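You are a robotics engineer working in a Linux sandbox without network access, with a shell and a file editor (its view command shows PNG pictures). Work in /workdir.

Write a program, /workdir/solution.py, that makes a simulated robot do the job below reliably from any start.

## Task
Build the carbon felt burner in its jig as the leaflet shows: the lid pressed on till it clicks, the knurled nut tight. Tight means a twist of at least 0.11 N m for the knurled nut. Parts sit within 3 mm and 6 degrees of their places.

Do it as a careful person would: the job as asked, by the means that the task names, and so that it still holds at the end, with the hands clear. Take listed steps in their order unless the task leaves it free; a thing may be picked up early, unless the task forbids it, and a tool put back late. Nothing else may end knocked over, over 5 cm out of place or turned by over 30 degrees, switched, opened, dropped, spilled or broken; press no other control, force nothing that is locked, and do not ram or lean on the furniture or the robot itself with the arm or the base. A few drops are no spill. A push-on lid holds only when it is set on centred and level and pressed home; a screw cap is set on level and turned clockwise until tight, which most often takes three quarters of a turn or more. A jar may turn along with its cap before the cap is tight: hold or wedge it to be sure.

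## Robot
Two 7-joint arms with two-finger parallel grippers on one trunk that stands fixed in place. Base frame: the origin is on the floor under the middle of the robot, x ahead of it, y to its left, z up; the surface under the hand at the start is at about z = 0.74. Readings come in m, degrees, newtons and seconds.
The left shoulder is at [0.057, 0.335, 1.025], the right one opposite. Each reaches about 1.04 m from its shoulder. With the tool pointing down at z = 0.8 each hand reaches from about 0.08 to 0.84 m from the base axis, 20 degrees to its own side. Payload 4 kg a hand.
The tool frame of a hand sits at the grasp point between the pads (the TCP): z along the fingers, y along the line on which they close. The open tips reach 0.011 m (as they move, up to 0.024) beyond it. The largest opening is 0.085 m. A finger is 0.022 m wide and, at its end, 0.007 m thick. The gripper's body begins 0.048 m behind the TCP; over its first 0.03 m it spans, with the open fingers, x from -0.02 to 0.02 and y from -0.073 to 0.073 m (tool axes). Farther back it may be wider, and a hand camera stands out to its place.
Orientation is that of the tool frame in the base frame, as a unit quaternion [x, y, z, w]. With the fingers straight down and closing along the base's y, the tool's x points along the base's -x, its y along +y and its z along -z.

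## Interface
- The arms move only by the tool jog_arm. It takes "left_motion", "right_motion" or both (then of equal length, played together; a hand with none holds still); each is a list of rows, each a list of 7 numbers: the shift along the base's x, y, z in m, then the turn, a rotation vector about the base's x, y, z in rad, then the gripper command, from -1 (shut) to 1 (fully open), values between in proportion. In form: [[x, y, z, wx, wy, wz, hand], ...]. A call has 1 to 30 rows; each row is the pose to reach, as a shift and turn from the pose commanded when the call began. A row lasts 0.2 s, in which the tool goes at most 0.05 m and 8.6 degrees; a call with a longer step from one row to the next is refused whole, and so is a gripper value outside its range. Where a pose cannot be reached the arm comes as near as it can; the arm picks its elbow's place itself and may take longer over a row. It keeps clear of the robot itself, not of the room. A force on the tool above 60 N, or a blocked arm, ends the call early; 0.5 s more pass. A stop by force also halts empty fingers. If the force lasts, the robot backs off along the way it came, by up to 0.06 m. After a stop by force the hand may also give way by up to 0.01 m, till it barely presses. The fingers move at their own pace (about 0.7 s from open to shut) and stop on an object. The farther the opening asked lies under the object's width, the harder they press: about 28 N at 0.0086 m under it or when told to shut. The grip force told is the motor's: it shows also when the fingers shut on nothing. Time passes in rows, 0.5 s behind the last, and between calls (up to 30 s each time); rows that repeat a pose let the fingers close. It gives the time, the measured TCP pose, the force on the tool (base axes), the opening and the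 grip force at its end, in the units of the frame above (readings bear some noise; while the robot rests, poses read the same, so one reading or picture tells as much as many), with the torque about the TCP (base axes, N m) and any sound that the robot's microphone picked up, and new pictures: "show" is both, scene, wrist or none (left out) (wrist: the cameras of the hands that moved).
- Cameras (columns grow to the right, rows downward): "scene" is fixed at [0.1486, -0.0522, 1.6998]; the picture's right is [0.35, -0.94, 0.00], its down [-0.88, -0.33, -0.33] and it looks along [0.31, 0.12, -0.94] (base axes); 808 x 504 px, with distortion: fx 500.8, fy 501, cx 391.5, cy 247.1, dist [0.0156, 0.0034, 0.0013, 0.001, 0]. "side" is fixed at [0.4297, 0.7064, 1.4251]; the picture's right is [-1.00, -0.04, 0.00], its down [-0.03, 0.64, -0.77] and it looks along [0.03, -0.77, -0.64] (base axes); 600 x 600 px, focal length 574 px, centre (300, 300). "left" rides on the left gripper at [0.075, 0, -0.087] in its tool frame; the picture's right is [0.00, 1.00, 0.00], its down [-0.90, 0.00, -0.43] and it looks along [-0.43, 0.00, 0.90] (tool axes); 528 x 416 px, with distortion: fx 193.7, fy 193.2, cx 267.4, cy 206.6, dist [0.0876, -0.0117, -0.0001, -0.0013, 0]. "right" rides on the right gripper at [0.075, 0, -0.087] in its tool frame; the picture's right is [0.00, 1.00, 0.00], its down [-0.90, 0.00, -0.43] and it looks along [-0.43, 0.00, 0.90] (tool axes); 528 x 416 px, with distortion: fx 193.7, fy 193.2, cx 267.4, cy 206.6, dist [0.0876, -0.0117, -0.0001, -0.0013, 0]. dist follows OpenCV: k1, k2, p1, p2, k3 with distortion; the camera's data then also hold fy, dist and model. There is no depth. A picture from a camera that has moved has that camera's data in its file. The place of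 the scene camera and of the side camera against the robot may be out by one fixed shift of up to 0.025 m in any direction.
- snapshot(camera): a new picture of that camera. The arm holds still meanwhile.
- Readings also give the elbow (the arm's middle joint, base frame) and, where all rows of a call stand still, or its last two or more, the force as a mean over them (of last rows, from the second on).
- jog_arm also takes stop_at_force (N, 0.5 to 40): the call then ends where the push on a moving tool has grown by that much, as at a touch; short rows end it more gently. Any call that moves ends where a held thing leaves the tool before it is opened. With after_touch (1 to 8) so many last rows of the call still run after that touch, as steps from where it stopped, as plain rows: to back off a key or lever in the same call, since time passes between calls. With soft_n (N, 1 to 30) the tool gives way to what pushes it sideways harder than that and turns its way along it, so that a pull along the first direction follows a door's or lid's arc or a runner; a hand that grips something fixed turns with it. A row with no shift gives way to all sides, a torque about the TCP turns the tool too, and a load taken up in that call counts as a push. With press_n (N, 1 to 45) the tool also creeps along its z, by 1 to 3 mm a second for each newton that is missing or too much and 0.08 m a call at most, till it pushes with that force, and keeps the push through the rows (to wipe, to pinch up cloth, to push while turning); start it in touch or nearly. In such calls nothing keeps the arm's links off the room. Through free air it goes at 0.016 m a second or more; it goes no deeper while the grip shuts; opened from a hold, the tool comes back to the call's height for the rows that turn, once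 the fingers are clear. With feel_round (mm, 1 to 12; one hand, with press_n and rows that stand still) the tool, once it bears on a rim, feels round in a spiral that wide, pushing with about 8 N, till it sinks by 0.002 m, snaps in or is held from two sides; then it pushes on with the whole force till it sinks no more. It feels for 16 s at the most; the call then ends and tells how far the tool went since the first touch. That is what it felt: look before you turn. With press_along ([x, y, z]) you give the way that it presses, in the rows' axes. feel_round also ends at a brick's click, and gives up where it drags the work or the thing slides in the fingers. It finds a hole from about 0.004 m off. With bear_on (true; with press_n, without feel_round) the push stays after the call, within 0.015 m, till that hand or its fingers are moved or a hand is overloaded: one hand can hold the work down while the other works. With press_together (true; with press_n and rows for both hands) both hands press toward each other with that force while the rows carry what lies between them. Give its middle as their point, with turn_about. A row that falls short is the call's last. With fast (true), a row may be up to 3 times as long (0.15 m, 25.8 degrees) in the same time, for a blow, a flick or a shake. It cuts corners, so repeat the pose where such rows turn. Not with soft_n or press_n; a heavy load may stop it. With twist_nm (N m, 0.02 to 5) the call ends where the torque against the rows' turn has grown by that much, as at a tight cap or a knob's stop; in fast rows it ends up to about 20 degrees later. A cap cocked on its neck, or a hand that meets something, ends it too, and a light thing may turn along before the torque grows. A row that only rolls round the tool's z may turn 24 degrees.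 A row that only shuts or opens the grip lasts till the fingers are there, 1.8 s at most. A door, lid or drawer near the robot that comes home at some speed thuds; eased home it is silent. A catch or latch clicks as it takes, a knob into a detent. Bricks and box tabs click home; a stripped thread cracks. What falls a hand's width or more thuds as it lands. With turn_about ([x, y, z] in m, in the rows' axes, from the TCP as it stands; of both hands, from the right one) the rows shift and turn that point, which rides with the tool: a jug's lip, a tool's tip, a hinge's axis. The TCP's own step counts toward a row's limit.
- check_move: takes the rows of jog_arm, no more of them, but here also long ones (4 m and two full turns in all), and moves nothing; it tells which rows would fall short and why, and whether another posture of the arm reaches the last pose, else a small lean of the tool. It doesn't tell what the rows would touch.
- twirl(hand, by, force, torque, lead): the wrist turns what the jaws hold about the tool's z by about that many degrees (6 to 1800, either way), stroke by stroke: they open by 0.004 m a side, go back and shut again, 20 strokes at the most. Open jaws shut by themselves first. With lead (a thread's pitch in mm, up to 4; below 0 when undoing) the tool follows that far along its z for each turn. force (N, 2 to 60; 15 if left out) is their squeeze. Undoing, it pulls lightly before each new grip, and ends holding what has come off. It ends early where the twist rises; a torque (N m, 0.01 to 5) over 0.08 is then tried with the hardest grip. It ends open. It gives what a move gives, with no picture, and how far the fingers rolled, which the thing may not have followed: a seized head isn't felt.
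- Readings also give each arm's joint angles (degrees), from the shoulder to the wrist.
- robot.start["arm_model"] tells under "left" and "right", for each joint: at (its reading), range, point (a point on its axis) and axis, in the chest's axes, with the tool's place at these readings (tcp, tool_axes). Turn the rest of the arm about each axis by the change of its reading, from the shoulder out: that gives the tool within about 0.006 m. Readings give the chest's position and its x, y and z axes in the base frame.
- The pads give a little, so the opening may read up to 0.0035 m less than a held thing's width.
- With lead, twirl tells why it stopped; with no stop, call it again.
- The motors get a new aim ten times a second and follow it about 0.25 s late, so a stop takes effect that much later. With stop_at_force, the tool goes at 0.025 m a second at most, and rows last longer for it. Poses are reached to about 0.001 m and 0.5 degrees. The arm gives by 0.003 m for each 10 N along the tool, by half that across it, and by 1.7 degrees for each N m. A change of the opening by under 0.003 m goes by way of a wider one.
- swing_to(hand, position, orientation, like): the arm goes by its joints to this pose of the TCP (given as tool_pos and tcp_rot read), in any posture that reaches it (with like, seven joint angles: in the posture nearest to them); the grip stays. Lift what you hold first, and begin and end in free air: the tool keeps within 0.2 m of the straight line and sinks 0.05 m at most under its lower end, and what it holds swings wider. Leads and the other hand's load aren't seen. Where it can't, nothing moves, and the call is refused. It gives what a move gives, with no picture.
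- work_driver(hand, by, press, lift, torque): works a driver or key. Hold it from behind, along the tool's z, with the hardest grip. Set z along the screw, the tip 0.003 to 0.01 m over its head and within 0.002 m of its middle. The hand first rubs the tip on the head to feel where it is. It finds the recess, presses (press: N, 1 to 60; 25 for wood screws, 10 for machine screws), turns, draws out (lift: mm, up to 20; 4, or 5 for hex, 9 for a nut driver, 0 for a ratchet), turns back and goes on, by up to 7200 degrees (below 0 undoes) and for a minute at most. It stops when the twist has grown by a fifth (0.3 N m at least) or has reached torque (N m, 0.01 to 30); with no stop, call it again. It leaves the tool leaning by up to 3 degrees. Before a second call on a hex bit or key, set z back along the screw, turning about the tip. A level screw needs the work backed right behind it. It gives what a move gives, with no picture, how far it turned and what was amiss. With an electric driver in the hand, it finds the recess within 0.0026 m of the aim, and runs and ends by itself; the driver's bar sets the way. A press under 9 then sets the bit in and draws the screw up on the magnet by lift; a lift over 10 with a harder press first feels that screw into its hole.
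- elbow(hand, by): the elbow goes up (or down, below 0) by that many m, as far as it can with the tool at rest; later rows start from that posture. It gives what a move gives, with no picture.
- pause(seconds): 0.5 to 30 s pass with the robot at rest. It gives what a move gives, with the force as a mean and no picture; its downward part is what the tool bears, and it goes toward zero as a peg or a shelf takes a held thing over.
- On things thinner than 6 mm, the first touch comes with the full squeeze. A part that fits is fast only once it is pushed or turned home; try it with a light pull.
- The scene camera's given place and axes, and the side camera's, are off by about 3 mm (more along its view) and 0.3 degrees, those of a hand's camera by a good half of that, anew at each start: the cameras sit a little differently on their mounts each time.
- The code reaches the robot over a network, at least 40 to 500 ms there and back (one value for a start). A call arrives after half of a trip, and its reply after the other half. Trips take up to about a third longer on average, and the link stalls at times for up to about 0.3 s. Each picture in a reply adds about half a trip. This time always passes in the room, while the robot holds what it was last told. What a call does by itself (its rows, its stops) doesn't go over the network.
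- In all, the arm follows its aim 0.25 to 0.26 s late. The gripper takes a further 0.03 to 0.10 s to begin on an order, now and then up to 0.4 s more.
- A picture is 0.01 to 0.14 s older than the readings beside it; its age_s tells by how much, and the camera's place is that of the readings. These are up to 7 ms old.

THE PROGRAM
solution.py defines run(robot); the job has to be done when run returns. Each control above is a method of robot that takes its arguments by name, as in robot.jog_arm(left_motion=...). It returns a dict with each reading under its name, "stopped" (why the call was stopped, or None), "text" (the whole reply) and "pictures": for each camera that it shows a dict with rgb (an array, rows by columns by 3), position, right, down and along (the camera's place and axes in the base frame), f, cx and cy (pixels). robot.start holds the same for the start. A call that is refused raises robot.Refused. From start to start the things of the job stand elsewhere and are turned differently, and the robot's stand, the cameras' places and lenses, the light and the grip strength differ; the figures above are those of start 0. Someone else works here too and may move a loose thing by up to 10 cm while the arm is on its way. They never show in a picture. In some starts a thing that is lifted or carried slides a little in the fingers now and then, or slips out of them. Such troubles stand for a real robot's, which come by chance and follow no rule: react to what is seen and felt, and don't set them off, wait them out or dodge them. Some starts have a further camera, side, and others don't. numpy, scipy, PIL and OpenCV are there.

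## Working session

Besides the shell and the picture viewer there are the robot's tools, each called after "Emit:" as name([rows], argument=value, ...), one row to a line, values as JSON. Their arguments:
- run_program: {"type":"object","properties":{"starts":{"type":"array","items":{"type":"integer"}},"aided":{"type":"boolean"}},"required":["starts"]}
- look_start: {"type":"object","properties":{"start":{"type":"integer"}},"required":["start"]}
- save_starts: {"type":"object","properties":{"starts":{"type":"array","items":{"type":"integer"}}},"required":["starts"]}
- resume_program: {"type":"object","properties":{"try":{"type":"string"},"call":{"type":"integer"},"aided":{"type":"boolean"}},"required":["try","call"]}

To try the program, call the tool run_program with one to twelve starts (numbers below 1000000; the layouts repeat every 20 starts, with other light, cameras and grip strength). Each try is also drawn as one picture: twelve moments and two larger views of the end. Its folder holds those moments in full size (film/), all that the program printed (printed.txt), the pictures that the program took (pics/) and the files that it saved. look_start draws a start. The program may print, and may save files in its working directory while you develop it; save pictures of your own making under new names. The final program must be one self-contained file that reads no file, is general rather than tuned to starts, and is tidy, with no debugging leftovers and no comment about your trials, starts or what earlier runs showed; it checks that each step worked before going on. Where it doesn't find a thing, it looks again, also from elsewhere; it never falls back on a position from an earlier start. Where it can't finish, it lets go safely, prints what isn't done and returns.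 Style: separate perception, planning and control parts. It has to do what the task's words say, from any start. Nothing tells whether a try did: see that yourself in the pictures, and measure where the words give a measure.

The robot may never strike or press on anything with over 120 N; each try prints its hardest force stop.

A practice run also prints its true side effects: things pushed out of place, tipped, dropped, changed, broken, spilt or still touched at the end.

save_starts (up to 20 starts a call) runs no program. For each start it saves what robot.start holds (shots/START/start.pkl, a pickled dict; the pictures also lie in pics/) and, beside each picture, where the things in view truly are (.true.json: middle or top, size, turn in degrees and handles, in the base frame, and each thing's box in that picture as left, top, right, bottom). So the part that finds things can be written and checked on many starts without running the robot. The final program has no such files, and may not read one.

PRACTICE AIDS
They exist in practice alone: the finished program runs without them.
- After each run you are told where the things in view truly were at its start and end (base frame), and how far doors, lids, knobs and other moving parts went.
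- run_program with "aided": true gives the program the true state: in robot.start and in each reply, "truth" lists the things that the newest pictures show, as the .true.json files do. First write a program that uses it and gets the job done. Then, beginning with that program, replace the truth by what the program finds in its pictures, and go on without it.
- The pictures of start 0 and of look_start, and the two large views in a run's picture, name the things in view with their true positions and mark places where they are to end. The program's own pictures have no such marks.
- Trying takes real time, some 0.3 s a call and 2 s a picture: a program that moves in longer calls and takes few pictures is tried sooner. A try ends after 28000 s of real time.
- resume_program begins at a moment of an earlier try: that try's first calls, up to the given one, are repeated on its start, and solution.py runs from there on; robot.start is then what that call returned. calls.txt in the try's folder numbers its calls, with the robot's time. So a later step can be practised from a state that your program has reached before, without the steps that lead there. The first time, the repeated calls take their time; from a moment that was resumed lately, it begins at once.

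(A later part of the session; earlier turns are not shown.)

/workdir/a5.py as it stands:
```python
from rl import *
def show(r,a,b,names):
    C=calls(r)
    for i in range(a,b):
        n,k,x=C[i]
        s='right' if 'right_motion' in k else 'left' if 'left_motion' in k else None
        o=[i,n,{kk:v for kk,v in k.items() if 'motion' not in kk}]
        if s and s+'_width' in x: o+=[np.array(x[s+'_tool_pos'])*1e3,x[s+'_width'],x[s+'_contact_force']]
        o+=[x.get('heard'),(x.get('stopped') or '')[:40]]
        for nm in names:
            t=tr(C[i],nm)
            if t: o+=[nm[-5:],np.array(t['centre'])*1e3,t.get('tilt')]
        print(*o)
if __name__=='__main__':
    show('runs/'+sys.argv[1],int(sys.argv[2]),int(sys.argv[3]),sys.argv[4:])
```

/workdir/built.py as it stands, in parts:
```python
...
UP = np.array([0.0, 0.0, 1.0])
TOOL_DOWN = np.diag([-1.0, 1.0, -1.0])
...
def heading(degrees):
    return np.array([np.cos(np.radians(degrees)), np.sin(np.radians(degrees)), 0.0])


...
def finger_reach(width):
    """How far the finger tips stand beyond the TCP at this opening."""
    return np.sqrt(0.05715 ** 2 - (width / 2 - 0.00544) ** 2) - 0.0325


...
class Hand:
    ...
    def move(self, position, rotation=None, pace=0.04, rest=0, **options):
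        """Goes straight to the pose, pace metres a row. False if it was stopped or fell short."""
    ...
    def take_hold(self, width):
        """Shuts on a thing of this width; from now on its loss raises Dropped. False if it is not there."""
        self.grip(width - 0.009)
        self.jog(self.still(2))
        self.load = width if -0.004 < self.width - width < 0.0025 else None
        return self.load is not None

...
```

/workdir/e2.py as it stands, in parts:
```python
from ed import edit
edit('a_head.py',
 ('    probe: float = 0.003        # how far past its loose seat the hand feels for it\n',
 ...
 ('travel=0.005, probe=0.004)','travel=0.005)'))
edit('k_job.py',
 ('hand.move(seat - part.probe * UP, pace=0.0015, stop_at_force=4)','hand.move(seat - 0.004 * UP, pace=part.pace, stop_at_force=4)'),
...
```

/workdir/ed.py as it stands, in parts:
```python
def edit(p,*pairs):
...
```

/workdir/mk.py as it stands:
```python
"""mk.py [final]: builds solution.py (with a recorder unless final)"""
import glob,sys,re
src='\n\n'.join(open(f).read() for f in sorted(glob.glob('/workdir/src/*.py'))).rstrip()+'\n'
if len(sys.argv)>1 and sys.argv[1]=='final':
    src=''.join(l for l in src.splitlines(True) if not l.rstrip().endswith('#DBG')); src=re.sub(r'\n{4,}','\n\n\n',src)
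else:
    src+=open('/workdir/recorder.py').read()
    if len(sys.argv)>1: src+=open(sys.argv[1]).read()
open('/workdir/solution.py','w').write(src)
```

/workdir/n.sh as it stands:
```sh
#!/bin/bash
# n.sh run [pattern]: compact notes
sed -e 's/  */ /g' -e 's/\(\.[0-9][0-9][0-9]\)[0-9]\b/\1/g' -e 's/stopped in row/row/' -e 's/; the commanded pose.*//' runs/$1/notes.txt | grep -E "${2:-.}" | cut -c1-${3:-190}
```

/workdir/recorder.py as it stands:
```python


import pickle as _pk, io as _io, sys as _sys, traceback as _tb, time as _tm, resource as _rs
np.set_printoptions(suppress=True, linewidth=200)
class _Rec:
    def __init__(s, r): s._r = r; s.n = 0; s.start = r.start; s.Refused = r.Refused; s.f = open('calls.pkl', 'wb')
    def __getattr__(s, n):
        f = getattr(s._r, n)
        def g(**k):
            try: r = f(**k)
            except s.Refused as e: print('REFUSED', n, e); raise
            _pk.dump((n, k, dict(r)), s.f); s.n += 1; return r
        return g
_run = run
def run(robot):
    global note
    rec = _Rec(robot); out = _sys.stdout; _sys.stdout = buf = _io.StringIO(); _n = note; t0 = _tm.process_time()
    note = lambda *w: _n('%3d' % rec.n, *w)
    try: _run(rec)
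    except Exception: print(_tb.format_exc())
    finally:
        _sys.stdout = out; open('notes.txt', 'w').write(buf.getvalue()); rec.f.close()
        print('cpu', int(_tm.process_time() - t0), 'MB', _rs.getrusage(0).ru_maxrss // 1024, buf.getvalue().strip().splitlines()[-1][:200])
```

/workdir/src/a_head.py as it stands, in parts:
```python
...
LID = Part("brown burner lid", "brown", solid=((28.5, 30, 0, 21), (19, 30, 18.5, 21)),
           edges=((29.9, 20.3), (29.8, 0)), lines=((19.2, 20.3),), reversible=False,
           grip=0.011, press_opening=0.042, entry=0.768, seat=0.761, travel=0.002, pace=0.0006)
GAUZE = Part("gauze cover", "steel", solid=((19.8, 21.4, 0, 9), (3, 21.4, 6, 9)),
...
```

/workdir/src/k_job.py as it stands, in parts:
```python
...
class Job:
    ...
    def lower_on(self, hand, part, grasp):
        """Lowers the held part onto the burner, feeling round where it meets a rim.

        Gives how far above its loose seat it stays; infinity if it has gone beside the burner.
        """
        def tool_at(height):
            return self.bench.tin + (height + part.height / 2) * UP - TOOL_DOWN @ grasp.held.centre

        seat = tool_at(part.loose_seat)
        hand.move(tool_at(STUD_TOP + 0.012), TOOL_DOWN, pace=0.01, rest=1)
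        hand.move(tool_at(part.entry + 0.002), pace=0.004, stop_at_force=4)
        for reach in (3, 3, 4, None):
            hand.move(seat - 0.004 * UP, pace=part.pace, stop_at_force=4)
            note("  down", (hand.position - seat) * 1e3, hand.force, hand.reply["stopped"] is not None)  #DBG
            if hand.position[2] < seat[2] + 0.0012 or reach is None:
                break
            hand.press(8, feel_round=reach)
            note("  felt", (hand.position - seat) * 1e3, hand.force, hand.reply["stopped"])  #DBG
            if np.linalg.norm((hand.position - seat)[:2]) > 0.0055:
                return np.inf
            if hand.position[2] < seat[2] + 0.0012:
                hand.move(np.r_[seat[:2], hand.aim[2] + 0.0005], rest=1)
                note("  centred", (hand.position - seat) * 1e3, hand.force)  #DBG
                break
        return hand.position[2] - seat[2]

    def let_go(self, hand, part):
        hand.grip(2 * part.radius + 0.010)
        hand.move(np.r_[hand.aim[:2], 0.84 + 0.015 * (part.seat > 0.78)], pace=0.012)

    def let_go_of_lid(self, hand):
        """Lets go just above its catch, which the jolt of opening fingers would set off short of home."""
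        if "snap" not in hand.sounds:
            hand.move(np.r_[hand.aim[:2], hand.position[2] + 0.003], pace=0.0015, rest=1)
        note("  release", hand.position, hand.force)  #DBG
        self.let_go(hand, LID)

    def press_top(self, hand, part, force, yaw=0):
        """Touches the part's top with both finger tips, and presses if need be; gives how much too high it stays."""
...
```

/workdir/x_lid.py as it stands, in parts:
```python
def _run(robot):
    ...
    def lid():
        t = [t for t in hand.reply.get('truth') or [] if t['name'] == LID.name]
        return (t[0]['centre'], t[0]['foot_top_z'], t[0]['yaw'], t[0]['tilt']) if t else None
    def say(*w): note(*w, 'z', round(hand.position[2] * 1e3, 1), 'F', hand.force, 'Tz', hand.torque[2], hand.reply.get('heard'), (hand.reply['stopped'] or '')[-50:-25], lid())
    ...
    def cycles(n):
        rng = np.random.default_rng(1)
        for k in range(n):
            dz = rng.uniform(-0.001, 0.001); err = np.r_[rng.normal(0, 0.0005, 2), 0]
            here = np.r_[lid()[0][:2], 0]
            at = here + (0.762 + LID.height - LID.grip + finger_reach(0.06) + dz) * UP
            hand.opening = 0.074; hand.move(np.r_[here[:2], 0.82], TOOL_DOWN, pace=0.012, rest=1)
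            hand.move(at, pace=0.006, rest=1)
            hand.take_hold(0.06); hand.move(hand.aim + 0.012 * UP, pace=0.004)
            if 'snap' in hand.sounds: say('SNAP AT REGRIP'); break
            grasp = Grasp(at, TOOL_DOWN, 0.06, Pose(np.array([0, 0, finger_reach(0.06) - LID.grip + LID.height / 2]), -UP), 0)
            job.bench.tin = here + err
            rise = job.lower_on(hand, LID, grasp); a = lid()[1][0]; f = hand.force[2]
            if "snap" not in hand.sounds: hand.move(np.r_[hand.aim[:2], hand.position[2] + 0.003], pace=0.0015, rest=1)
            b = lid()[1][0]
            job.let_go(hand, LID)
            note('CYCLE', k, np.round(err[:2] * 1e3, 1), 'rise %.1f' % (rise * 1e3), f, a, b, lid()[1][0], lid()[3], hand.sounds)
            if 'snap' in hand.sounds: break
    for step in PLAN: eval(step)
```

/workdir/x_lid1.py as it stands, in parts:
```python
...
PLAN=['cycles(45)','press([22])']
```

```bash
cd /workdir; ./n.sh 032_start118 'down|felt|centred' 130; for r in runs/018* runs/022* runs/024*; do ./n.sh ${r#runs/} . 150 | awk '/BUILT white/{f=1} f{print} /BUILT brown/{f=0}' | grep -E ' down \[|felt' ; done
```

```text
 9 down [-0.310 -0.065 -1.103] [-1. 0.3 0.9] True
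 20 down [-0.352 -0.023 2.196] [ 0.2 0.5 -0.4] True
 21 felt [-1.452 -1.023 -0.503] [-0.1 0.4 2. ] row 5 (right hand): it sank and bears again, or is held from two sides
 22 centred [-0.652 -0.423 -0.503] [ 0.7 -0.5 0.1]
 33 down [ 0.009 -0.682 -0.303] [-0.3 0.4 0.9] True
 44 down [ 0.185 -0.073 -1.803] [-0.7 -0.1 0.5] True
 55 down [-0.118 0.241 -1.103] [-0.5 0.1 0.5] True
 66 down [ 0.480 -0.353 -0.703] [ 0.5 -1.3 0.8] True
 77 down [ 0.028 0.295 -1.803] [-0.5 0.8 1.2] True
 88 down [-0.347 -0.203 1.796] [-1.1 -0.7 0.7] True
 89 felt [-0.347 0.096 -3.303] [-0.1 0.3 0.8] row 5 (right hand): it sank and bears again, or is held from two sides
 90 centred [-0.347 0.096 -3.303] [-0.1 -0.5 0.3]
314 down [ 0.064 -0.299 -0.797] [0.2 1. 1. ] False
238 down [0.045 0.551 0.503] [-1.1 -0.2 0.7] False
316 down [ 0.340 -0.412 -1.393] [ 0.3 0.3 -1.3] False
274 down [-0.486 0.362 -1.210] [ 0.1 -0.8 -0.1] False
236 down [ 0.687 -0.326 0.012] [0.9 0.6 0.8] False
240 down [-0.348 0.952 -0.184] [ 1.5 -1.3 -0.6] False
282 down [-0.142 0.417 -0.604] [-0.6 0.3 -0.5] False
244 down [0.374 0.737 0.909] [ 0. -0.5 1.9] False
238 down [ 0.808 -0.220 -0.615] [-0.3 -0.7 -0.4] False
282 down [0.395 0.204 1.192 ] [-0.8 -0.3 2.1] False
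310 down [-0.069 0.087 -1.197] [-0.1 0.6 0.4] False
305 down [ 0.265 -0.087 0.478] [-0.6 0.1 2.1] False
312 down [ 0.308 -0.495 -1.191] [ 0. -0.3 -0.9] False
238 down [0.151 0.639 0.309 ] [0.5 0.3 1. ] False
339 down [-0.337 0.490 -1.004] [ 1.5 0.6 -0.3] False
274 down [0.342 0.213 0.900] [-0.8 -0.5 2.1] False
240 down [ 0.157 -0.335 -0.214] [-0.7 0.9 0.8] False
275 down [ 0.134 0.445 -0.908] [0.3 0.3 0.2] False
257 down [0.076 0.049 0.623] [-0.2 0. -0.2] False
244 down [ 0.267 0.013 -0.598] [ 0. 0.2 -1.3] False
```

```bash
cd /workdir; cat > e3.py <<'E'
from ed import edit
edit('a_head.py',('travel=0.002, pace=0.0006)','travel=0.004, pace=0.0006)'))
edit('k_job.py',
 ('hand.move(seat - 0.004 * UP, pace=part.pace','hand.move(seat - 0.006 * UP, pace=part.pace'),
 ('hand.position[2] + 0.003], pace=0.0015, rest=1)','hand.position[2] + 0.0025], pace=0.0015, rest=1)'))
E
python3 e3.py; sed -i 's/hand.position\[2\] + 0.003\]/hand.position[2] + 0.0025]/; s/default_rng(1)/default_rng(2)/' x_lid.py; cp x_lid.py x_lid1.py; echo "PLAN=['cycles(50)','press([22])']" >> x_lid1.py; python3 mk.py x_lid1.py
```

```text
(no output)
```

Emit:
resume_program(try="022_start118", call=242, aided=true)

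```text
start 118: the program ran to its end; ended at 781 s after 218 calls; force stops 0; side effects: none; picture: runs/033_start118/film.png
truly, at the start (base frame, m): brass core tube middle [0.501, 0.006, 0.768], turned 18.0 degrees; carbon felt coil middle [0.467, 0.3, 0.752], turned 148.0 degrees; drilled inner wall middle [0.378, 0.177, 0.764], turned -86.0 degrees; white wick ring middle [0.292, 0.189, 0.763], turned -166.0 degrees; gauze cover middle [0.271, 0.068, 0.756], turned -145.0 degrees; brass flame spreader middle [0.393, -0.037, 0.757], turned -156.0 degrees; brown burner lid middle [0.453, -0.137, 0.762], turned 121.0 degrees; knurled nut middle [0.57, 0.13, 0.746], turned 177.0 degrees; burner tin middle [0.425, 0.05, 0.78], turned -90.0 degrees; felt burner project board middle [0.395, 0.05, 0.752], turned -90.0 degrees; felt burner leaflet middle [0.742, -0.014, 0.873], turned -90.0 degrees; red lead middle [0.534, 0.51, 0.743]; red plug middle [0.652, 0.48, 0.746], turned -90.0 degrees
truly, at the end (base frame, m): brass core tube middle [0.425, 0.051, 0.772], turned 41.0 degrees; carbon felt coil middle [0.425, 0.052, 0.768], turned 109.0 degrees; drilled inner wall middle [0.425, 0.052, 0.768], turned -77.0 degrees; white wick ring middle [0.292, 0.189, 0.763], turned -166.0 degrees; gauze cover middle [0.271, 0.068, 0.756], turned -145.0 degrees; brass flame spreader middle [0.393, -0.037, 0.757], turned -156.0 degrees; brown burner lid middle [0.425, 0.051, 0.771], turned 117.0 degrees; knurled nut middle [0.57, 0.13, 0.746], turned 177.0 degrees; burner tin middle [0.425, 0.051, 0.78], turned -90.0 degrees; felt burner project board middle [0.395, 0.05, 0.752], turned -90.0 degrees; felt burner leaflet middle [0.742, -0.014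, 0.873], turned -90.0 degrees; red lead middle [0.534, 0.51, 0.743]; red plug middle [0.652, 0.48, 0.746], turned -90.0 degrees
cpu 1 MB 81 218 off z 839.1 F [-0.2  0.1  0.6] Tz -0.03 None  ([0.425, 0.051, 0.771], [0.761, 0.782], 117.0, 0)
```

```bash
cd /workdir; ./n.sh $(ls runs | tail -1) 'CYCLE|SNAP|felt|press|off|Error' 100 | sed 's/ set()//; s/CYCLE//'
```

```text
 12  0 [-0.3 -0.2] rise -3.5 1.2 0.762 0.764 0.762 0
 23  1 [0.9 0.6] rise 0.4 0.1 0.766 0.769 0.762 0
 34  2 [0.4 0.1] rise -3.0 0.4 0.762 0.764 0.762 0
 45  3 [ 0.5 -0.2] rise -3.1 1.0 0.762 0.763 0.762 0
 56  4 [-0.4 0.2] rise -4.2 0.9 0.762 0.764 0.762 0
 67  5 [ 0.3 -0.3] rise -2.8 1.3 0.762 0.764 0.762 0
 78  6 [-0.4 0.4] rise -0.2 -0.3 0.765 0.769 0.762 0
 89  7 [0.2 0.2] rise -2.4 1.0 0.762 0.765 0.762 0
100  8 [0.4 1. ] rise 1.1 0.9 0.766 0.769 0.762 0
111  9 [-0.9 -0.8] rise -2.0 1.2 0.762 0.764 0.762 0
122  10 [0.1 0.5] rise -3.8 1.0 0.762 0.764 0.762 0
133  11 [0.1 0.1] rise -2.4 0.0 0.762 0.764 0.762 0
144  12 [ 0.4 -0.6] rise -2.5 1.2 0.762 0.764 0.762 0
155  13 [0.1 0.9] rise -3.3 0.7 0.762 0.765 0.762 0
166  14 [-0.5 -0.3] rise -2.1 1.0 0.762 0.764 0.762 0
177  15 [-0.1 0.7] rise -3.2 0.5 0.762 0.765 0.762 0
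188  16 [0.6 0.5] rise -3.2 0.8 0.762 0.764 0.762 0
199  17 [0.1 0.6] rise 0.2 0.4 0.766 0.769 0.762 0
208 felt [-0.899 0.012 -4.203] [ 0. -1. 0.7] row 5 (right hand): it sank and bears again, or is held
211  18 [0.5 1.2] rise -3.9 -1.3 0.761 0.761 0.761 0 {'snap'}
216 press 22 -1.0 z 803.5 F [-4.8 -2.9 21.2] Tz 0.0 None ([0.425, 0.051, 0.771], [0.761, 0.782], 117
218 off z 839.1 F [-0.2 0.1 0.6] Tz -0.03 None ([0.425, 0.051, 0.771], [0.761, 0.782], 117.0, 0)
```

```bash
cd /workdir; python3 - <<'E'
from ed import edit
edit('k_job.py',('hand.position[2] + 0.0025], pace=0.0015, rest=1)','hand.position[2] + 0.003], pace=0.0015, rest=1)'))
E
sed -i 's/hand.position\[2\] + 0.0025\]/hand.position[2] + 0.003]/; s/default_rng(2)/default_rng(3)/; s/rng.normal(0, 0.0005, 2)/rng.normal(0, 0.0003, 2)/' x_lid.py; cp x_lid.py x_lid1.py; echo "PLAN=['cycles(40)','press([22])']" >> x_lid1.py; python3 mk.py x_lid1.py; python3 a5.py 022_start119 274 280 'brown burner lid' | cut -c1-130
```

```text
274 jog_arm {'stop_at_force': 4} [424.5  50.3 793.1] 0.0601 [0.3, 0.3, 0.2] None  r lid [425.  50. 775.] 0
275 jog_arm {} [424.5  50.4 793.1] 0.0703 [1.3, 0.5, -0.7] None  r lid [425.  50. 773.] 0
276 jog_arm {} [425.4  50.  839.5] 0.0703 [0.3, 0.4, 0.3] None  r lid [425.  50. 773.] 0
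277 jog_arm {} [424.8  50.1 839.1] 0.0703 [0.3, -0.8, -0.6] None  r lid [425.  50. 773.] 0
278 jog_arm {} [424.9  50.2 838.1] 0.042 [-0.4, -0.1, -0.2] None  r lid [425.  50. 773.] 0
279 jog_arm {'stop_at_force': 3} [424.6  50.  808.5] 0.042 [-0.6, 0.4, -0.4] None  r lid [425.  50. 773.] 0
```

Emit:
resume_program(try="022_start119", call=277, aided=true)

```text
start 119: the program ran to its end; ended at 1248 s after 456 calls; force stops 0; side effects: none; picture: runs/034_start119/film.png
truly, at the start (base frame, m): brass core tube middle [0.312, 0.085, 0.768], turned -161.0 degrees; carbon felt coil middle [0.38, -0.021, 0.764], turned 73.0 degrees; drilled inner wall middle [0.491, 0.186, 0.764], turned -88.0 degrees; white wick ring middle [0.501, 0.256, 0.763], turned -133.0 degrees; gauze cover middle [0.451, -0.219, 0.744], turned -175.0 degrees; brass flame spreader middle [0.354, -0.199, 0.745], turned -16.0 degrees; brown burner lid middle [0.506, -0.083, 0.762], turned -152.0 degrees; knurled nut middle [0.492, 0.055, 0.758], turned -70.0 degrees; burner tin middle [0.425, 0.05, 0.78], turned -90.0 degrees; felt burner leaflet middle [0.673, 0.141, 0.873], turned -93.0 degrees; felt burner project board middle [0.395, 0.05, 0.752], turned -90.0 degrees; cork sanding block middle [0.715, -0.52, 0.756], turned -67.0 degrees
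truly, at the end (base frame, m): brass core tube middle [0.425, 0.049, 0.772], turned -91.0 degrees; carbon felt coil middle [0.425, 0.049, 0.768], turned 164.0 degrees; drilled inner wall middle [0.425, 0.049, 0.768], turned -128.0 degrees; white wick ring middle [0.426, 0.05, 0.767], turned -130.0 degrees; gauze cover middle [0.451, -0.219, 0.744], turned -175.0 degrees; brass flame spreader middle [0.354, -0.199, 0.745], turned -16.0 degrees; brown burner lid middle [0.425, 0.05, 0.771], turned -152.0 degrees; knurled nut middle [0.492, 0.055, 0.758], turned -70.0 degrees; burner tin middle [0.425, 0.05, 0.78], turned -90.0 degrees; felt burner project board middle [0.395, 0.05, 0.752], turned -90.0 degrees; felt burner leaflet middle [0.673, 0.141, 0.873], turned -93.0 degrees; red lead middle [0.534, 0.51, 0.743]; red plug middle [0.652, 0.48, 0.746], turned -90.0 degrees
cpu 2 MB 81 456 off z 840.6 F [ 0.5  0.  -0.5] Tz 0.01 None  ([0.425, 0.05, 0.771], [0.761, 0.782], -152.0, 0)
```

```bash
cd /workdir; ./n.sh $(ls runs | tail -1) 'CYCLE|SNAP|felt|press|off|Error|start' 100 | sed 's/ set()//; s/CYCLE//'
```

```text
 1 start z 840.1 F [0. 0.8 0.1] Tz -0.01 None ([0.425, 0.049, 0.773], [0.762, 0.783], -152.0, 0)
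 12  0 [-0.8 0.1] rise -3.0 0.3 0.762 0.764 0.762 0
 23  1 [-0.1 -0.1] rise -2.7 1.4 0.762 0.765 0.762 0
 32 felt [ 0.169 2.759 -2.203] [-0.7 0.7 3.5] row 5 (right hand): it sank and bears again, or is hel
 36  2 [-0.1 -0.3] rise -1.9 -0.1 0.762 0.763 0.762 0
 47  3 [ 0.1 -0.1] rise -3.4 -0.5 0.762 0.765 0.762 0
 58  4 [-0.2 -0.3] rise -3.3 1.0 0.762 0.764 0.762 0
 69  5 [ 0.1 -0.1] rise -1.2 -0.7 0.762 0.764 0.762 0
 80  6 [-0.1 0. ] rise -2.1 0.9 0.762 0.764 0.762 0
 91  7 [ 0.2 -0.2] rise -2.0 0.8 0.762 0.765 0.762 0
102  8 [0.2 0.6] rise -3.7 -0.6 0.766 0.769 0.762 0
113  9 [-0.1 0.3] rise -1.8 0.6 0.762 0.765 0.762 0
124  10 [-0.3 -0.1] rise -4.2 2.4 0.762 0.765 0.762 0
135  11 [0.2 0. ] rise -2.6 0.7 0.762 0.764 0.762 0
146  12 [-0.8 0.3] rise -3.5 1.1 0.762 0.764 0.762 0
157  13 [-0.5 0.1] rise -0.6 0.3 0.766 0.768 0.762 0
168  14 [-0.1 -0.3] rise -2.9 1.4 0.762 0.765 0.762 0
179  15 [-0. 0.4] rise -2.6 0.7 0.762 0.764 0.762 0
190  16 [0.1 0.3] rise -1.4 1.1 0.762 0.766 0.762 0
201  17 [-0.3 0.2] rise -3.4 0.0 0.762 0.765 0.762 0
212  18 [-0.1 -0.2] rise -1.8 1.0 0.762 0.765 0.762 0
223  19 [-0.7 0.2] rise -3.5 1.1 0.762 0.766 0.762 0
234  20 [-0.5 0. ] rise 0.2 1.1 0.765 0.769 0.762 0
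245  21 [ 0.2 -0.6] rise -1.3 1.0 0.762 0.765 0.762 0
256  22 [0.2 0.3] rise 0.8 0.9 0.766 0.769 0.762 0
267  23 [-0.3 -0.6] rise -1.9 0.0 0.762 0.765 0.762 0
278  24 [ 0.1 -0.2] rise -1.4 0.8 0.762 0.764 0.762 0
289  25 [-0.4 0.1] rise -3.3 1.0 0.762 0.765 0.762 0
300  26 [ 0.4 -0. ] rise 0.2 0.4 0.766 0.769 0.762 0
309 felt [ 0.015 -2.204 -2.203] [0.3 0.1 1. ] row 5 (right hand): it sank and bears again, or is hel
313  27 [-0.5 0.5] rise -2.2 0.7 0.762 0.765 0.762 0
322 felt [ 0.873 -2.441 -1.603] [0.4 0.5 2.1] row 5 (right hand): it sank and bears again, or is hel
326  28 [0.2 0.3] rise -1.5 0.5 0.762 0.764 0.762 0
337  29 [-0.2 -0.2] rise -2.9 0.6 0.762 0.765 0.762 0
348  30 [ 0.4 -0.4] rise -1.8 -0.2 0.762 0.765 0.762 0
359  31 [-0.1 0.1] rise -3.1 0.4 0.762 0.764 0.762 0
370  32 [-0.4 -0.5] rise -2.2 0.9 0.762 0.765 0.762 0
381  33 [0.4 0.2] rise -0.8 0.8 0.766 0.769 0.76 6
392  34 [-0.1 0.1] rise -2.5 1.6 0.76 0.763 0.76 6
403  35 [ 0.2 -0.2] rise -3.1 0.3 0.76 0.763 0.762 0
414  36 [-0. 0.2] rise -3.7 0.8 0.762 0.764 0.762 0
423 felt [-1.165 -1.449 -2.403] [-1. 1.5 0.4] row 5 (right hand): it sank and bears again, or is hel
427  37 [0.8 0.4] rise -2.4 0.9 0.762 0.765 0.762 0
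438  38 [-0.6 -0.1] rise -2.8 0.8 0.762 0.764 0.762 0
449  39 [ 0.2 -0.7] rise -2.8 0.0 0.762 0.765 0.762 0
454 press 22 -1.0 z 803.5 F [-4.2 -3.7 21.6] Tz -0.03 snap ([0.425, 0.05, 0.771], [0.761, 0.782], -1
456 off z 840.6 F [ 0.5 0. -0.5] Tz 0.01 None ([0.425, 0.05, 0.771], [0.761, 0.782], -152.0, 0)
```

```bash
cd /workdir; python3 - <<'E'
from ed import edit
edit('a_head.py',('travel=0.004, pace=0.0006)','travel=0.002, pace=0.0006)'))
s=open('x_lid.py').read()
s=s.replace("    for step in PLAN: eval(step)\n",'''    def cock():
        for k in range(25):
            here = np.r_[lid()[0][:2], 0]
            at = here + (0.762 + LID.height - LID.grip + finger_reach(0.06)) * UP
            hand.opening = 0.074; hand.move(np.r_[here[:2], 0.82], TOOL_DOWN, pace=0.012, rest=1)
            hand.move(at, pace=0.006, rest=1); hand.take_hold(0.06); hand.move(at + 0.008 * UP, pace=0.004)
            hand.move(at + 0.007 * UP + (0.0008 + 0.0001 * k) * heading(k * 77), rest=1); job.let_go(hand, LID); say('COCK', k)
            if lid()[3] > 3: break
        hand.sounds.clear()
        for force, yaw in ((22, 0), (32, 90), (42, 45)):
            rise = job.press_top(hand, LID, force, yaw); say('pressed', force, rise)
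            if 'snap' in hand.sounds or rise < -0.003 or rise > 0.005: break
    for step in PLAN: eval(step)
''').replace('default_rng(3)','default_rng(SEED)').replace('rng.normal(0, 0.0003, 2)','rng.normal(0, 0.0007, 2)')
open('x_lid.py','w').write(s)
E
cp x_lid.py x_lid1.py; echo "PLAN=['cock()']" >> x_lid1.py; python3 mk.py x_lid1.py
```

```text
(no output)
```

Emit:
resume_program(try="022_start119", call=277, aided=true)

```text
start 119: the program ran to its end; ended at 517 s after 72 calls; force stops 0; side effects: none; picture: runs/035_start119/film.png
truly, at the start (base frame, m): brass core tube middle [0.312, 0.085, 0.768], turned -161.0 degrees; carbon felt coil middle [0.38, -0.021, 0.764], turned 73.0 degrees; drilled inner wall middle [0.491, 0.186, 0.764], turned -88.0 degrees; white wick ring middle [0.501, 0.256, 0.763], turned -133.0 degrees; gauze cover middle [0.451, -0.219, 0.744], turned -175.0 degrees; brass flame spreader middle [0.354, -0.199, 0.745], turned -16.0 degrees; brown burner lid middle [0.506, -0.083, 0.762], turned -152.0 degrees; knurled nut middle [0.492, 0.055, 0.758], turned -70.0 degrees; burner tin middle [0.425, 0.05, 0.78], turned -90.0 degrees; felt burner leaflet middle [0.673, 0.141, 0.873], turned -93.0 degrees; felt burner project board middle [0.395, 0.05, 0.752], turned -90.0 degrees; cork sanding block middle [0.715, -0.52, 0.756], turned -67.0 degrees
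truly, at the end (base frame, m): brass core tube middle [0.425, 0.049, 0.772], turned -89.0 degrees; carbon felt coil middle [0.425, 0.049, 0.768], turned 163.0 degrees; drilled inner wall middle [0.424, 0.049, 0.768], turned -127.0 degrees; white wick ring middle [0.424, 0.049, 0.767], turned -129.0 degrees; gauze cover middle [0.451, -0.219, 0.744], turned -175.0 degrees; brass flame spreader middle [0.354, -0.199, 0.745], turned -16.0 degrees; brown burner lid middle [0.425, 0.049, 0.773], turned -161.0 degrees; knurled nut middle [0.492, 0.055, 0.758], turned -70.0 degrees; burner tin middle [0.425, 0.05, 0.78], turned -90.0 degrees; felt burner project board middle [0.395, 0.05, 0.752], turned -90.0 degrees; felt burner leaflet middle [0.673, 0.141, 0.873], turned -93.0 degrees; red lead middle [0.534, 0.51, 0.743]; red plug middle [0.652, 0.48, 0.746], turned -90.0 degrees
cpu 0 MB 80  72 pressed 22 0.0003 z 837.4 F [ 0.7 -0.2 -0.7] Tz -0.02 None  ([0.425, 0.049, 0.773], [0.762, 0.783], -161.0, 0)
```

```bash
cd /workdir; ./n.sh $(ls runs | tail -1) . 150 | tail -8; cp x_lid.py x_lid1.py; echo "SEED=5; PLAN=['cycles(40)','press([22])']" >> x_lid1.py; python3 mk.py x_lid1.py
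```

```text
 33 COCK 3 z 840.5 F [ 0.8 0.8 -0.3] Tz 0.02 None ([0.425, 0.05, 0.773], [0.762, 0.783], -152.0, 0)
 41 COCK 4 z 840.1 F [-0.5 0.3 0.1] Tz -0.03 None ([0.424, 0.05, 0.773], [0.762, 0.783], -151.0, 0)
 49 COCK 5 z 840.8 F [-0.4 -0.1 0.5] Tz -0.01 None ([0.424, 0.05, 0.773], [0.762, 0.783], -150.0, 0)
 57 COCK 6 z 840.2 F [ 0. -0.3 -0.3] Tz 0.01 None ([0.425, 0.05, 0.773], [0.762, 0.783], -151.0, 0)
 65 COCK 7 z 841.0 F [-0.3 0.3 0.2] Tz 0.04 None ([0.422, 0.05, 0.775], [0.76, 0.79], -151.0, 7)
 69 touch [0.8 0. 1.009] [ 1.3 -1. 0.7]
 70 press 22 [0.7 0.7 0.309] [-2.7 -2.9 21.9] {'snap'}
 72 pressed 22 0.000 z 837.4 F [ 0.7 -0.2 -0.7] Tz -0.02 None ([0.425, 0.049, 0.773], [0.762, 0.783], -161.0, 0)
```

Emit:
resume_program(try="022_start119", call=277, aided=true)

```text
start 119: the program ran to its end; ended at 549 s after 64 calls; force stops 0; side effects: none; picture: runs/036_start119/film.png
truly, at the start (base frame, m): brass core tube middle [0.312, 0.085, 0.768], turned -161.0 degrees; carbon felt coil middle [0.38, -0.021, 0.764], turned 73.0 degrees; drilled inner wall middle [0.491, 0.186, 0.764], turned -88.0 degrees; white wick ring middle [0.501, 0.256, 0.763], turned -133.0 degrees; gauze cover middle [0.451, -0.219, 0.744], turned -175.0 degrees; brass flame spreader middle [0.354, -0.199, 0.745], turned -16.0 degrees; brown burner lid middle [0.506, -0.083, 0.762], turned -152.0 degrees; knurled nut middle [0.492, 0.055, 0.758], turned -70.0 degrees; burner tin middle [0.425, 0.05, 0.78], turned -90.0 degrees; felt burner leaflet middle [0.673, 0.141, 0.873], turned -93.0 degrees; felt burner project board middle [0.395, 0.05, 0.752], turned -90.0 degrees; cork sanding block middle [0.715, -0.52, 0.756], turned -67.0 degrees
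truly, at the end (base frame, m): brass core tube middle [0.425, 0.05, 0.772], turned -88.0 degrees; carbon felt coil middle [0.425, 0.05, 0.768], turned 164.0 degrees; drilled inner wall middle [0.425, 0.05, 0.768], turned -128.0 degrees; white wick ring middle [0.426, 0.05, 0.767], turned -128.0 degrees; gauze cover middle [0.451, -0.219, 0.744], turned -175.0 degrees; brass flame spreader middle [0.354, -0.199, 0.745], turned -16.0 degrees; brown burner lid middle [0.425, 0.05, 0.771], turned -151.0 degrees; knurled nut middle [0.492, 0.055, 0.758], turned -70.0 degrees; burner tin middle [0.425, 0.05, 0.78], turned -90.0 degrees; felt burner project board middle [0.395, 0.05, 0.752], turned -90.0 degrees; felt burner leaflet middle [0.673, 0.141, 0.873], turned -93.0 degrees; red lead middle [0.534, 0.51, 0.743]; red plug middle [0.652, 0.48, 0.746], turned -90.0 degrees
cpu 0 MB 80  64 off z 839.6 F [ 0.1  0.2 -0.2] Tz -0.01 None  ([0.425, 0.05, 0.771], [0.761, 0.782], -151.0, 0)
```

```bash
cd /workdir; ./n.sh $(ls runs | tail -1) 'CYCLE|SNAP|felt|press|off|Error' 70 | sed 's/ set()//; s/CYCLE//; s/row 5.*//' | tr '\n' ';' | fold -w 2000
```

```text
 12  0 [-0.9 -0.2] rise 0.3 0.5 0.762 0.764 0.762 0; 23  1 [0.8 0.1] rise -2.5 0.9 0.762 0.765 0.762 0; 34  2 [-0.5 0.5] rise -0.3 0.1 0.762 0.764 0.762 0; 45  3 [ 0.2 -0.9] rise 0.8 0.1 0.762 0.765 0.762 0; 54 felt [-1.62 -0.242 -2.303] [-0.4 0.8 -0.4] ; 57  4 [1.1 0.1] rise -1.7 -0.6 0.762 0.762 0.761 0 {'snap'}; 62 press 22 -0.9 z 803.6 F [-3.6 -5.2 21.8] Tz -0.06 None ([0.425, 0.; 64 off z 839.6 F [ 0.1 0.2 -0.2] Tz -0.01 None ([0.425, 0.05, 0.771],;
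```

```bash
cd /workdir && ls && wc -l src/*.py && cat mk.py && ls runs 2>/dev/null | tail -20
```

```text
__pycache__
a1.py
a2.py
a3.py
a4.py
a5.py
a6.py
a7.py
built.py
cam0.py
dev.py
dims.py
e1.py
e2.py
e3.py
ed.py
ev.py
final_a.py
jigcases.pkl
lib0.py
m18.npy
mk.py
mounts.pkl
n.sh
pics
recorder.py
replay.py
rl.py
runs
setup.pkl
sheet.py
shots
solution.py
src
src_014
src_016
src_021
start0
t1.py
t10.py
t2.py
t3.py
t4.py
t5.py
t6.py
t7.py
t8.py
t9.py
v
x_drop.py
x_flip.py
x_lid.py
x_lid1.py
x_nut.py
  100 src/a_head.py
   74 src/b_geometry.py
  139 src/c_view.py
  181 src/e_fit.py
  140 src/f_bench.py
   44 src/f_calib.py
  244 src/g_parts.py
  229 src/h_plan.py
  183 src/i_hand.py
  159 src/j_job.py
  316 src/k_job.py
 1809 total
"""mk.py [final]: builds solution.py (with a recorder unless final)"""
import glob,sys,re
src='\n\n'.join(open(f).read() for f in sorted(glob.glob('/workdir/src/*.py'))).rstrip()+'\n'
if len(sys.argv)>1 and sys.argv[1]=='final':
    src=''.join(l for l in src.splitlines(True) if not l.rstrip().endswith('#DBG')); src=re.sub(r'\n{4,}','\n\n\n',src)
else:
    src+=open('/workdir/recorder.py').read()
    if len(sys.argv)>1: src+=open(sys.argv[1]).read()
open('/workdir/solution.py','w').write(src)
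023_start208
023_start211
023_start212
023_start213
023_start214
023_start215
024_start211
024_start215
025_start211
026_start211
027_start211
028_start211
029_start67
030_start118
031_start118
032_start118
033_start118
034_start119
035_start119
036_start119
```

```bash
cd /workdir && cat src/j_job.py
```

```text
# ======================================================================================
# Control: looking
# ======================================================================================

GOOD_SCORE, CERTAIN = 0.75, 1.05
MOVED_AT_MOST = 0.12
CLOSE_VIEWS = (((0.02, 0.05), 0), ((0.02, -0.05), 0))
FURTHER_VIEWS = (((-0.035, 0.0), 0), ((0.075, 0.0), 0), ((0.05, 0.0), 75))
SURVEY = ((-0.10, 0.06, 0.92), (-0.10, 0.22, 0.92), (0.04, 0.22, 0.92), (0.04, 0.06, 0.92))
WIDE_SURVEY = ((-0.16, 0.13, 0.95), (-0.14, 0.36, 0.95), (0.0, 0.38, 0.95), (0.12, 0.32, 0.98),
               (0.0, 0.15, 0.95), (0.12, 0.02, 0.98))


def note(*words):  #DBG
    print(*[np.round(w, 4) if isinstance(w, (float, np.floating, np.ndarray)) else w for w in words])  #DBG


class Lookout:
    """Moves the hands' cameras about, and keeps the room's model up to date."""

    def __init__(self, hands):
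        self.hands = hands
        self.room = None
        self.upper_ends = {}        # part -> its axis when it was last let go
        self.misses = []            # where the fingers did not get the part that is being built in

    @property
    def bench(self):
        return self.room.bench

    def take(self, side):
        """This hand, with the other one out of the way."""
        for other in self.hands.values():
            if other.side != side:
                other.park()
        return self.hands[side]

    def get_ready(self):
        views = []
        for hand in self.hands.values():
            hand.park()
        for side in SIDES:
            hand = self.take(side)
            own = self.find_board(hand)
            own += self.calibrate(hand)
            own += self.survey_views(hand, SURVEY)
            learn_colours(hand.camera, own, self.bench)
            views += own
        refine_board(self.bench, views)
        self.bench.leaflet = find_leaflet(views)
        self.bench.tin = measure_tin(self.bench, self.burner_views(hand))
        self.room.loose = find_parts(PARTS, views, self.bench, 0.14)
        note("tin", self.bench.tin, "board", self.bench.board, self.bench.yaw, "leaflet", self.bench.leaflet)  #DBG
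        for s in self.room.loose.values():  #DBG
            note("  survey", s.part.name, s.pose.centre, int(s.pose.tilt), round(s.score, 2))  #DBG

    def find_board(self, hand):
        views = []
        for x, y in ((0.42, 0.10), (0.50, 0.0), (0.42, 0.25)):
            views.append(hand.look_from([x, y * hand.sign, 1.05], tool_rotation()))
            bench = self.bench if self.room else find_bench(views)
            if bench:
                self.room = self.room or Room(bench)
                return views
        raise Trouble("the board with the tin was not found")

    def calibrate(self, hand):
        """Turns the hand about its camera over the jig."""
        views = []
        for yaw, pitch in ((0, 25), (0, -18), (60, 0), (120, 20), (120, -18)):
            rotation = tool_rotation(yaw * hand.sign, pitch)
            hand.move(self.bench.tin + 0.945 * UP - rotation @ CAMERA_IN_TOOL, rotation, rest=2)
            views.append(hand.look())
        hand.camera.offset = np.median(hand.offsets, 0)
        hand.camera.mount = calibrate_mount(views, self.bench)
        note(hand.side, "offset", hand.camera.offset * 1e3, "mount", hand.camera.mount[:3] * 1e3)  #DBG
        return views

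    def survey_views(self, hand, stations):
        return [hand.look_from(*viewpoint(self.bench.tin, (x, y * hand.sign), 0, z, self.room)) for x, y, z in stations]

    def near_views(self, hand, place, stations, height):
        return [hand.look_from(*viewpoint(place, (x, y * hand.sign), yaw * hand.sign, height, self.room))
                for (x, y), yaw in stations]

    def burner_views(self, hand):
        return self.near_views(hand, self.bench.tin, CLOSE_VIEWS[::-1], 0.84)

    def close_look(self, part, place):
        """A sighting of the part from near by, or None if it is not at the place."""
        if self.bench.in_jig(place):
            return self.search_jig(part)
        hand = self.take(hands_for(place)[0])
        views, best = [], None
        for stations in (CLOSE_VIEWS, FURTHER_VIEWS):
            views += self.near_views(hand, place, stations, 0.815)
            best = search_part(part, place, views, self.bench, 0.012)
            note("  close", part.name, *((best.pose.centre, best.pose.axis, round(best.score, 2)) if best else ()))  #DBG
            if best is None or best.score < 0.5 or (best.score > 1.0 and best.pose.tilt < 0.1):
                break
            place = best.pose.centre
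        if best is None or best.score < GOOD_SCORE or certainty(best, views) < CERTAIN:
            return None
        rivals = [search_part(other, best.pose.centre, views, self.bench, 0.006) for other in PARTS
                  if best.score < 1.1 and other is not part and other not in self.bench.built
                  and other.material == part.material]
        return None if any(rival and rival.score > best.score + 0.1 for rival in rivals) else best

    def search(self, part, views):
        """Finds the part in views of the table, and then from near by; or None."""
        found = find_parts([other for other in PARTS if other not in self.bench.built], views, self.bench, 0.3, 5)
        for other, seen in found.items():
            note("  search", other.name, seen.pose.centre, int(seen.pose.tilt), round(seen.score, 2))  #DBG
            known = self.room.loose.get(other)
            plausible = known is None or np.linalg.norm(seen.pose.centre - known.pose.centre) < MOVED_AT_MOST
            if other is not part and plausible and seen.score > (1.05 if known else GOOD_SCORE):
                self.room.loose[other] = seen
        return self.close_look(part, found[part].pose.centre) if part in found else None

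    def search_round(self, part, place):
        hand = self.take(hands_for(place)[0])
        stations = (((-0.01, 0.06), 0), ((0.06, 0.0), 0), ((-0.01, -0.06), 0))
        return self.search(part, self.near_views(hand, place, stations, 0.92))

    def search_table(self, part, stations):
        return self.search(part, [view for side in SIDES for view in self.survey_views(self.take(side), stations)])

    def search_jig(self, part):
        hand = self.take(hands_for(self.bench.tin)[0])
        views = self.near_views(hand, self.bench.tin, CLOSE_VIEWS + FURTHER_VIEWS, 0.86)
        seen = find_in_jig(part, self.bench, views)
        note("  jig", part.name, seen.pose.centre, seen.pose.axis, round(seen.score, 2), round(certainty(seen, views), 2))  #DBG
        return seen if certainty(seen, views) > CERTAIN + 0.1 else None

    def looks_for(self, part, last_place):
        """Looks ever more widely; yields a sighting or None for each look."""
        if part in self.room.loose:
            last_place = self.room.loose[part].pose.centre
            yield self.close_look(part, last_place)
        if last_place is not None:
            yield self.search_round(part, last_place)
            if np.linalg.norm((last_place - self.bench.tin)[:2]) < 0.1:
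                yield self.search_jig(part)
        yield self.search_table(part, SURVEY)
        yield self.search_table(part, WIDE_SURVEY)
        yield self.search_jig(part)

    def locate(self, part, last_place=None):
        """The part's pose, seen just now from near by."""
        for seen in self.looks_for(part, last_place):
            if seen and sum(np.linalg.norm(seen.pose.centre - miss) < 0.004 for miss in self.misses) < 3:
                pose = settled(part, seen.pose, self.bench)
                pose = upper_end_first(part, pose, self.upper_ends.get(part), self.bench)
                self.room.loose[part] = Sighting(part, pose, seen.score)
                return pose
            self.room.loose.pop(part, None)
        raise Trouble(f"the {part.name} was not found anywhere that the fingers can get it")
```

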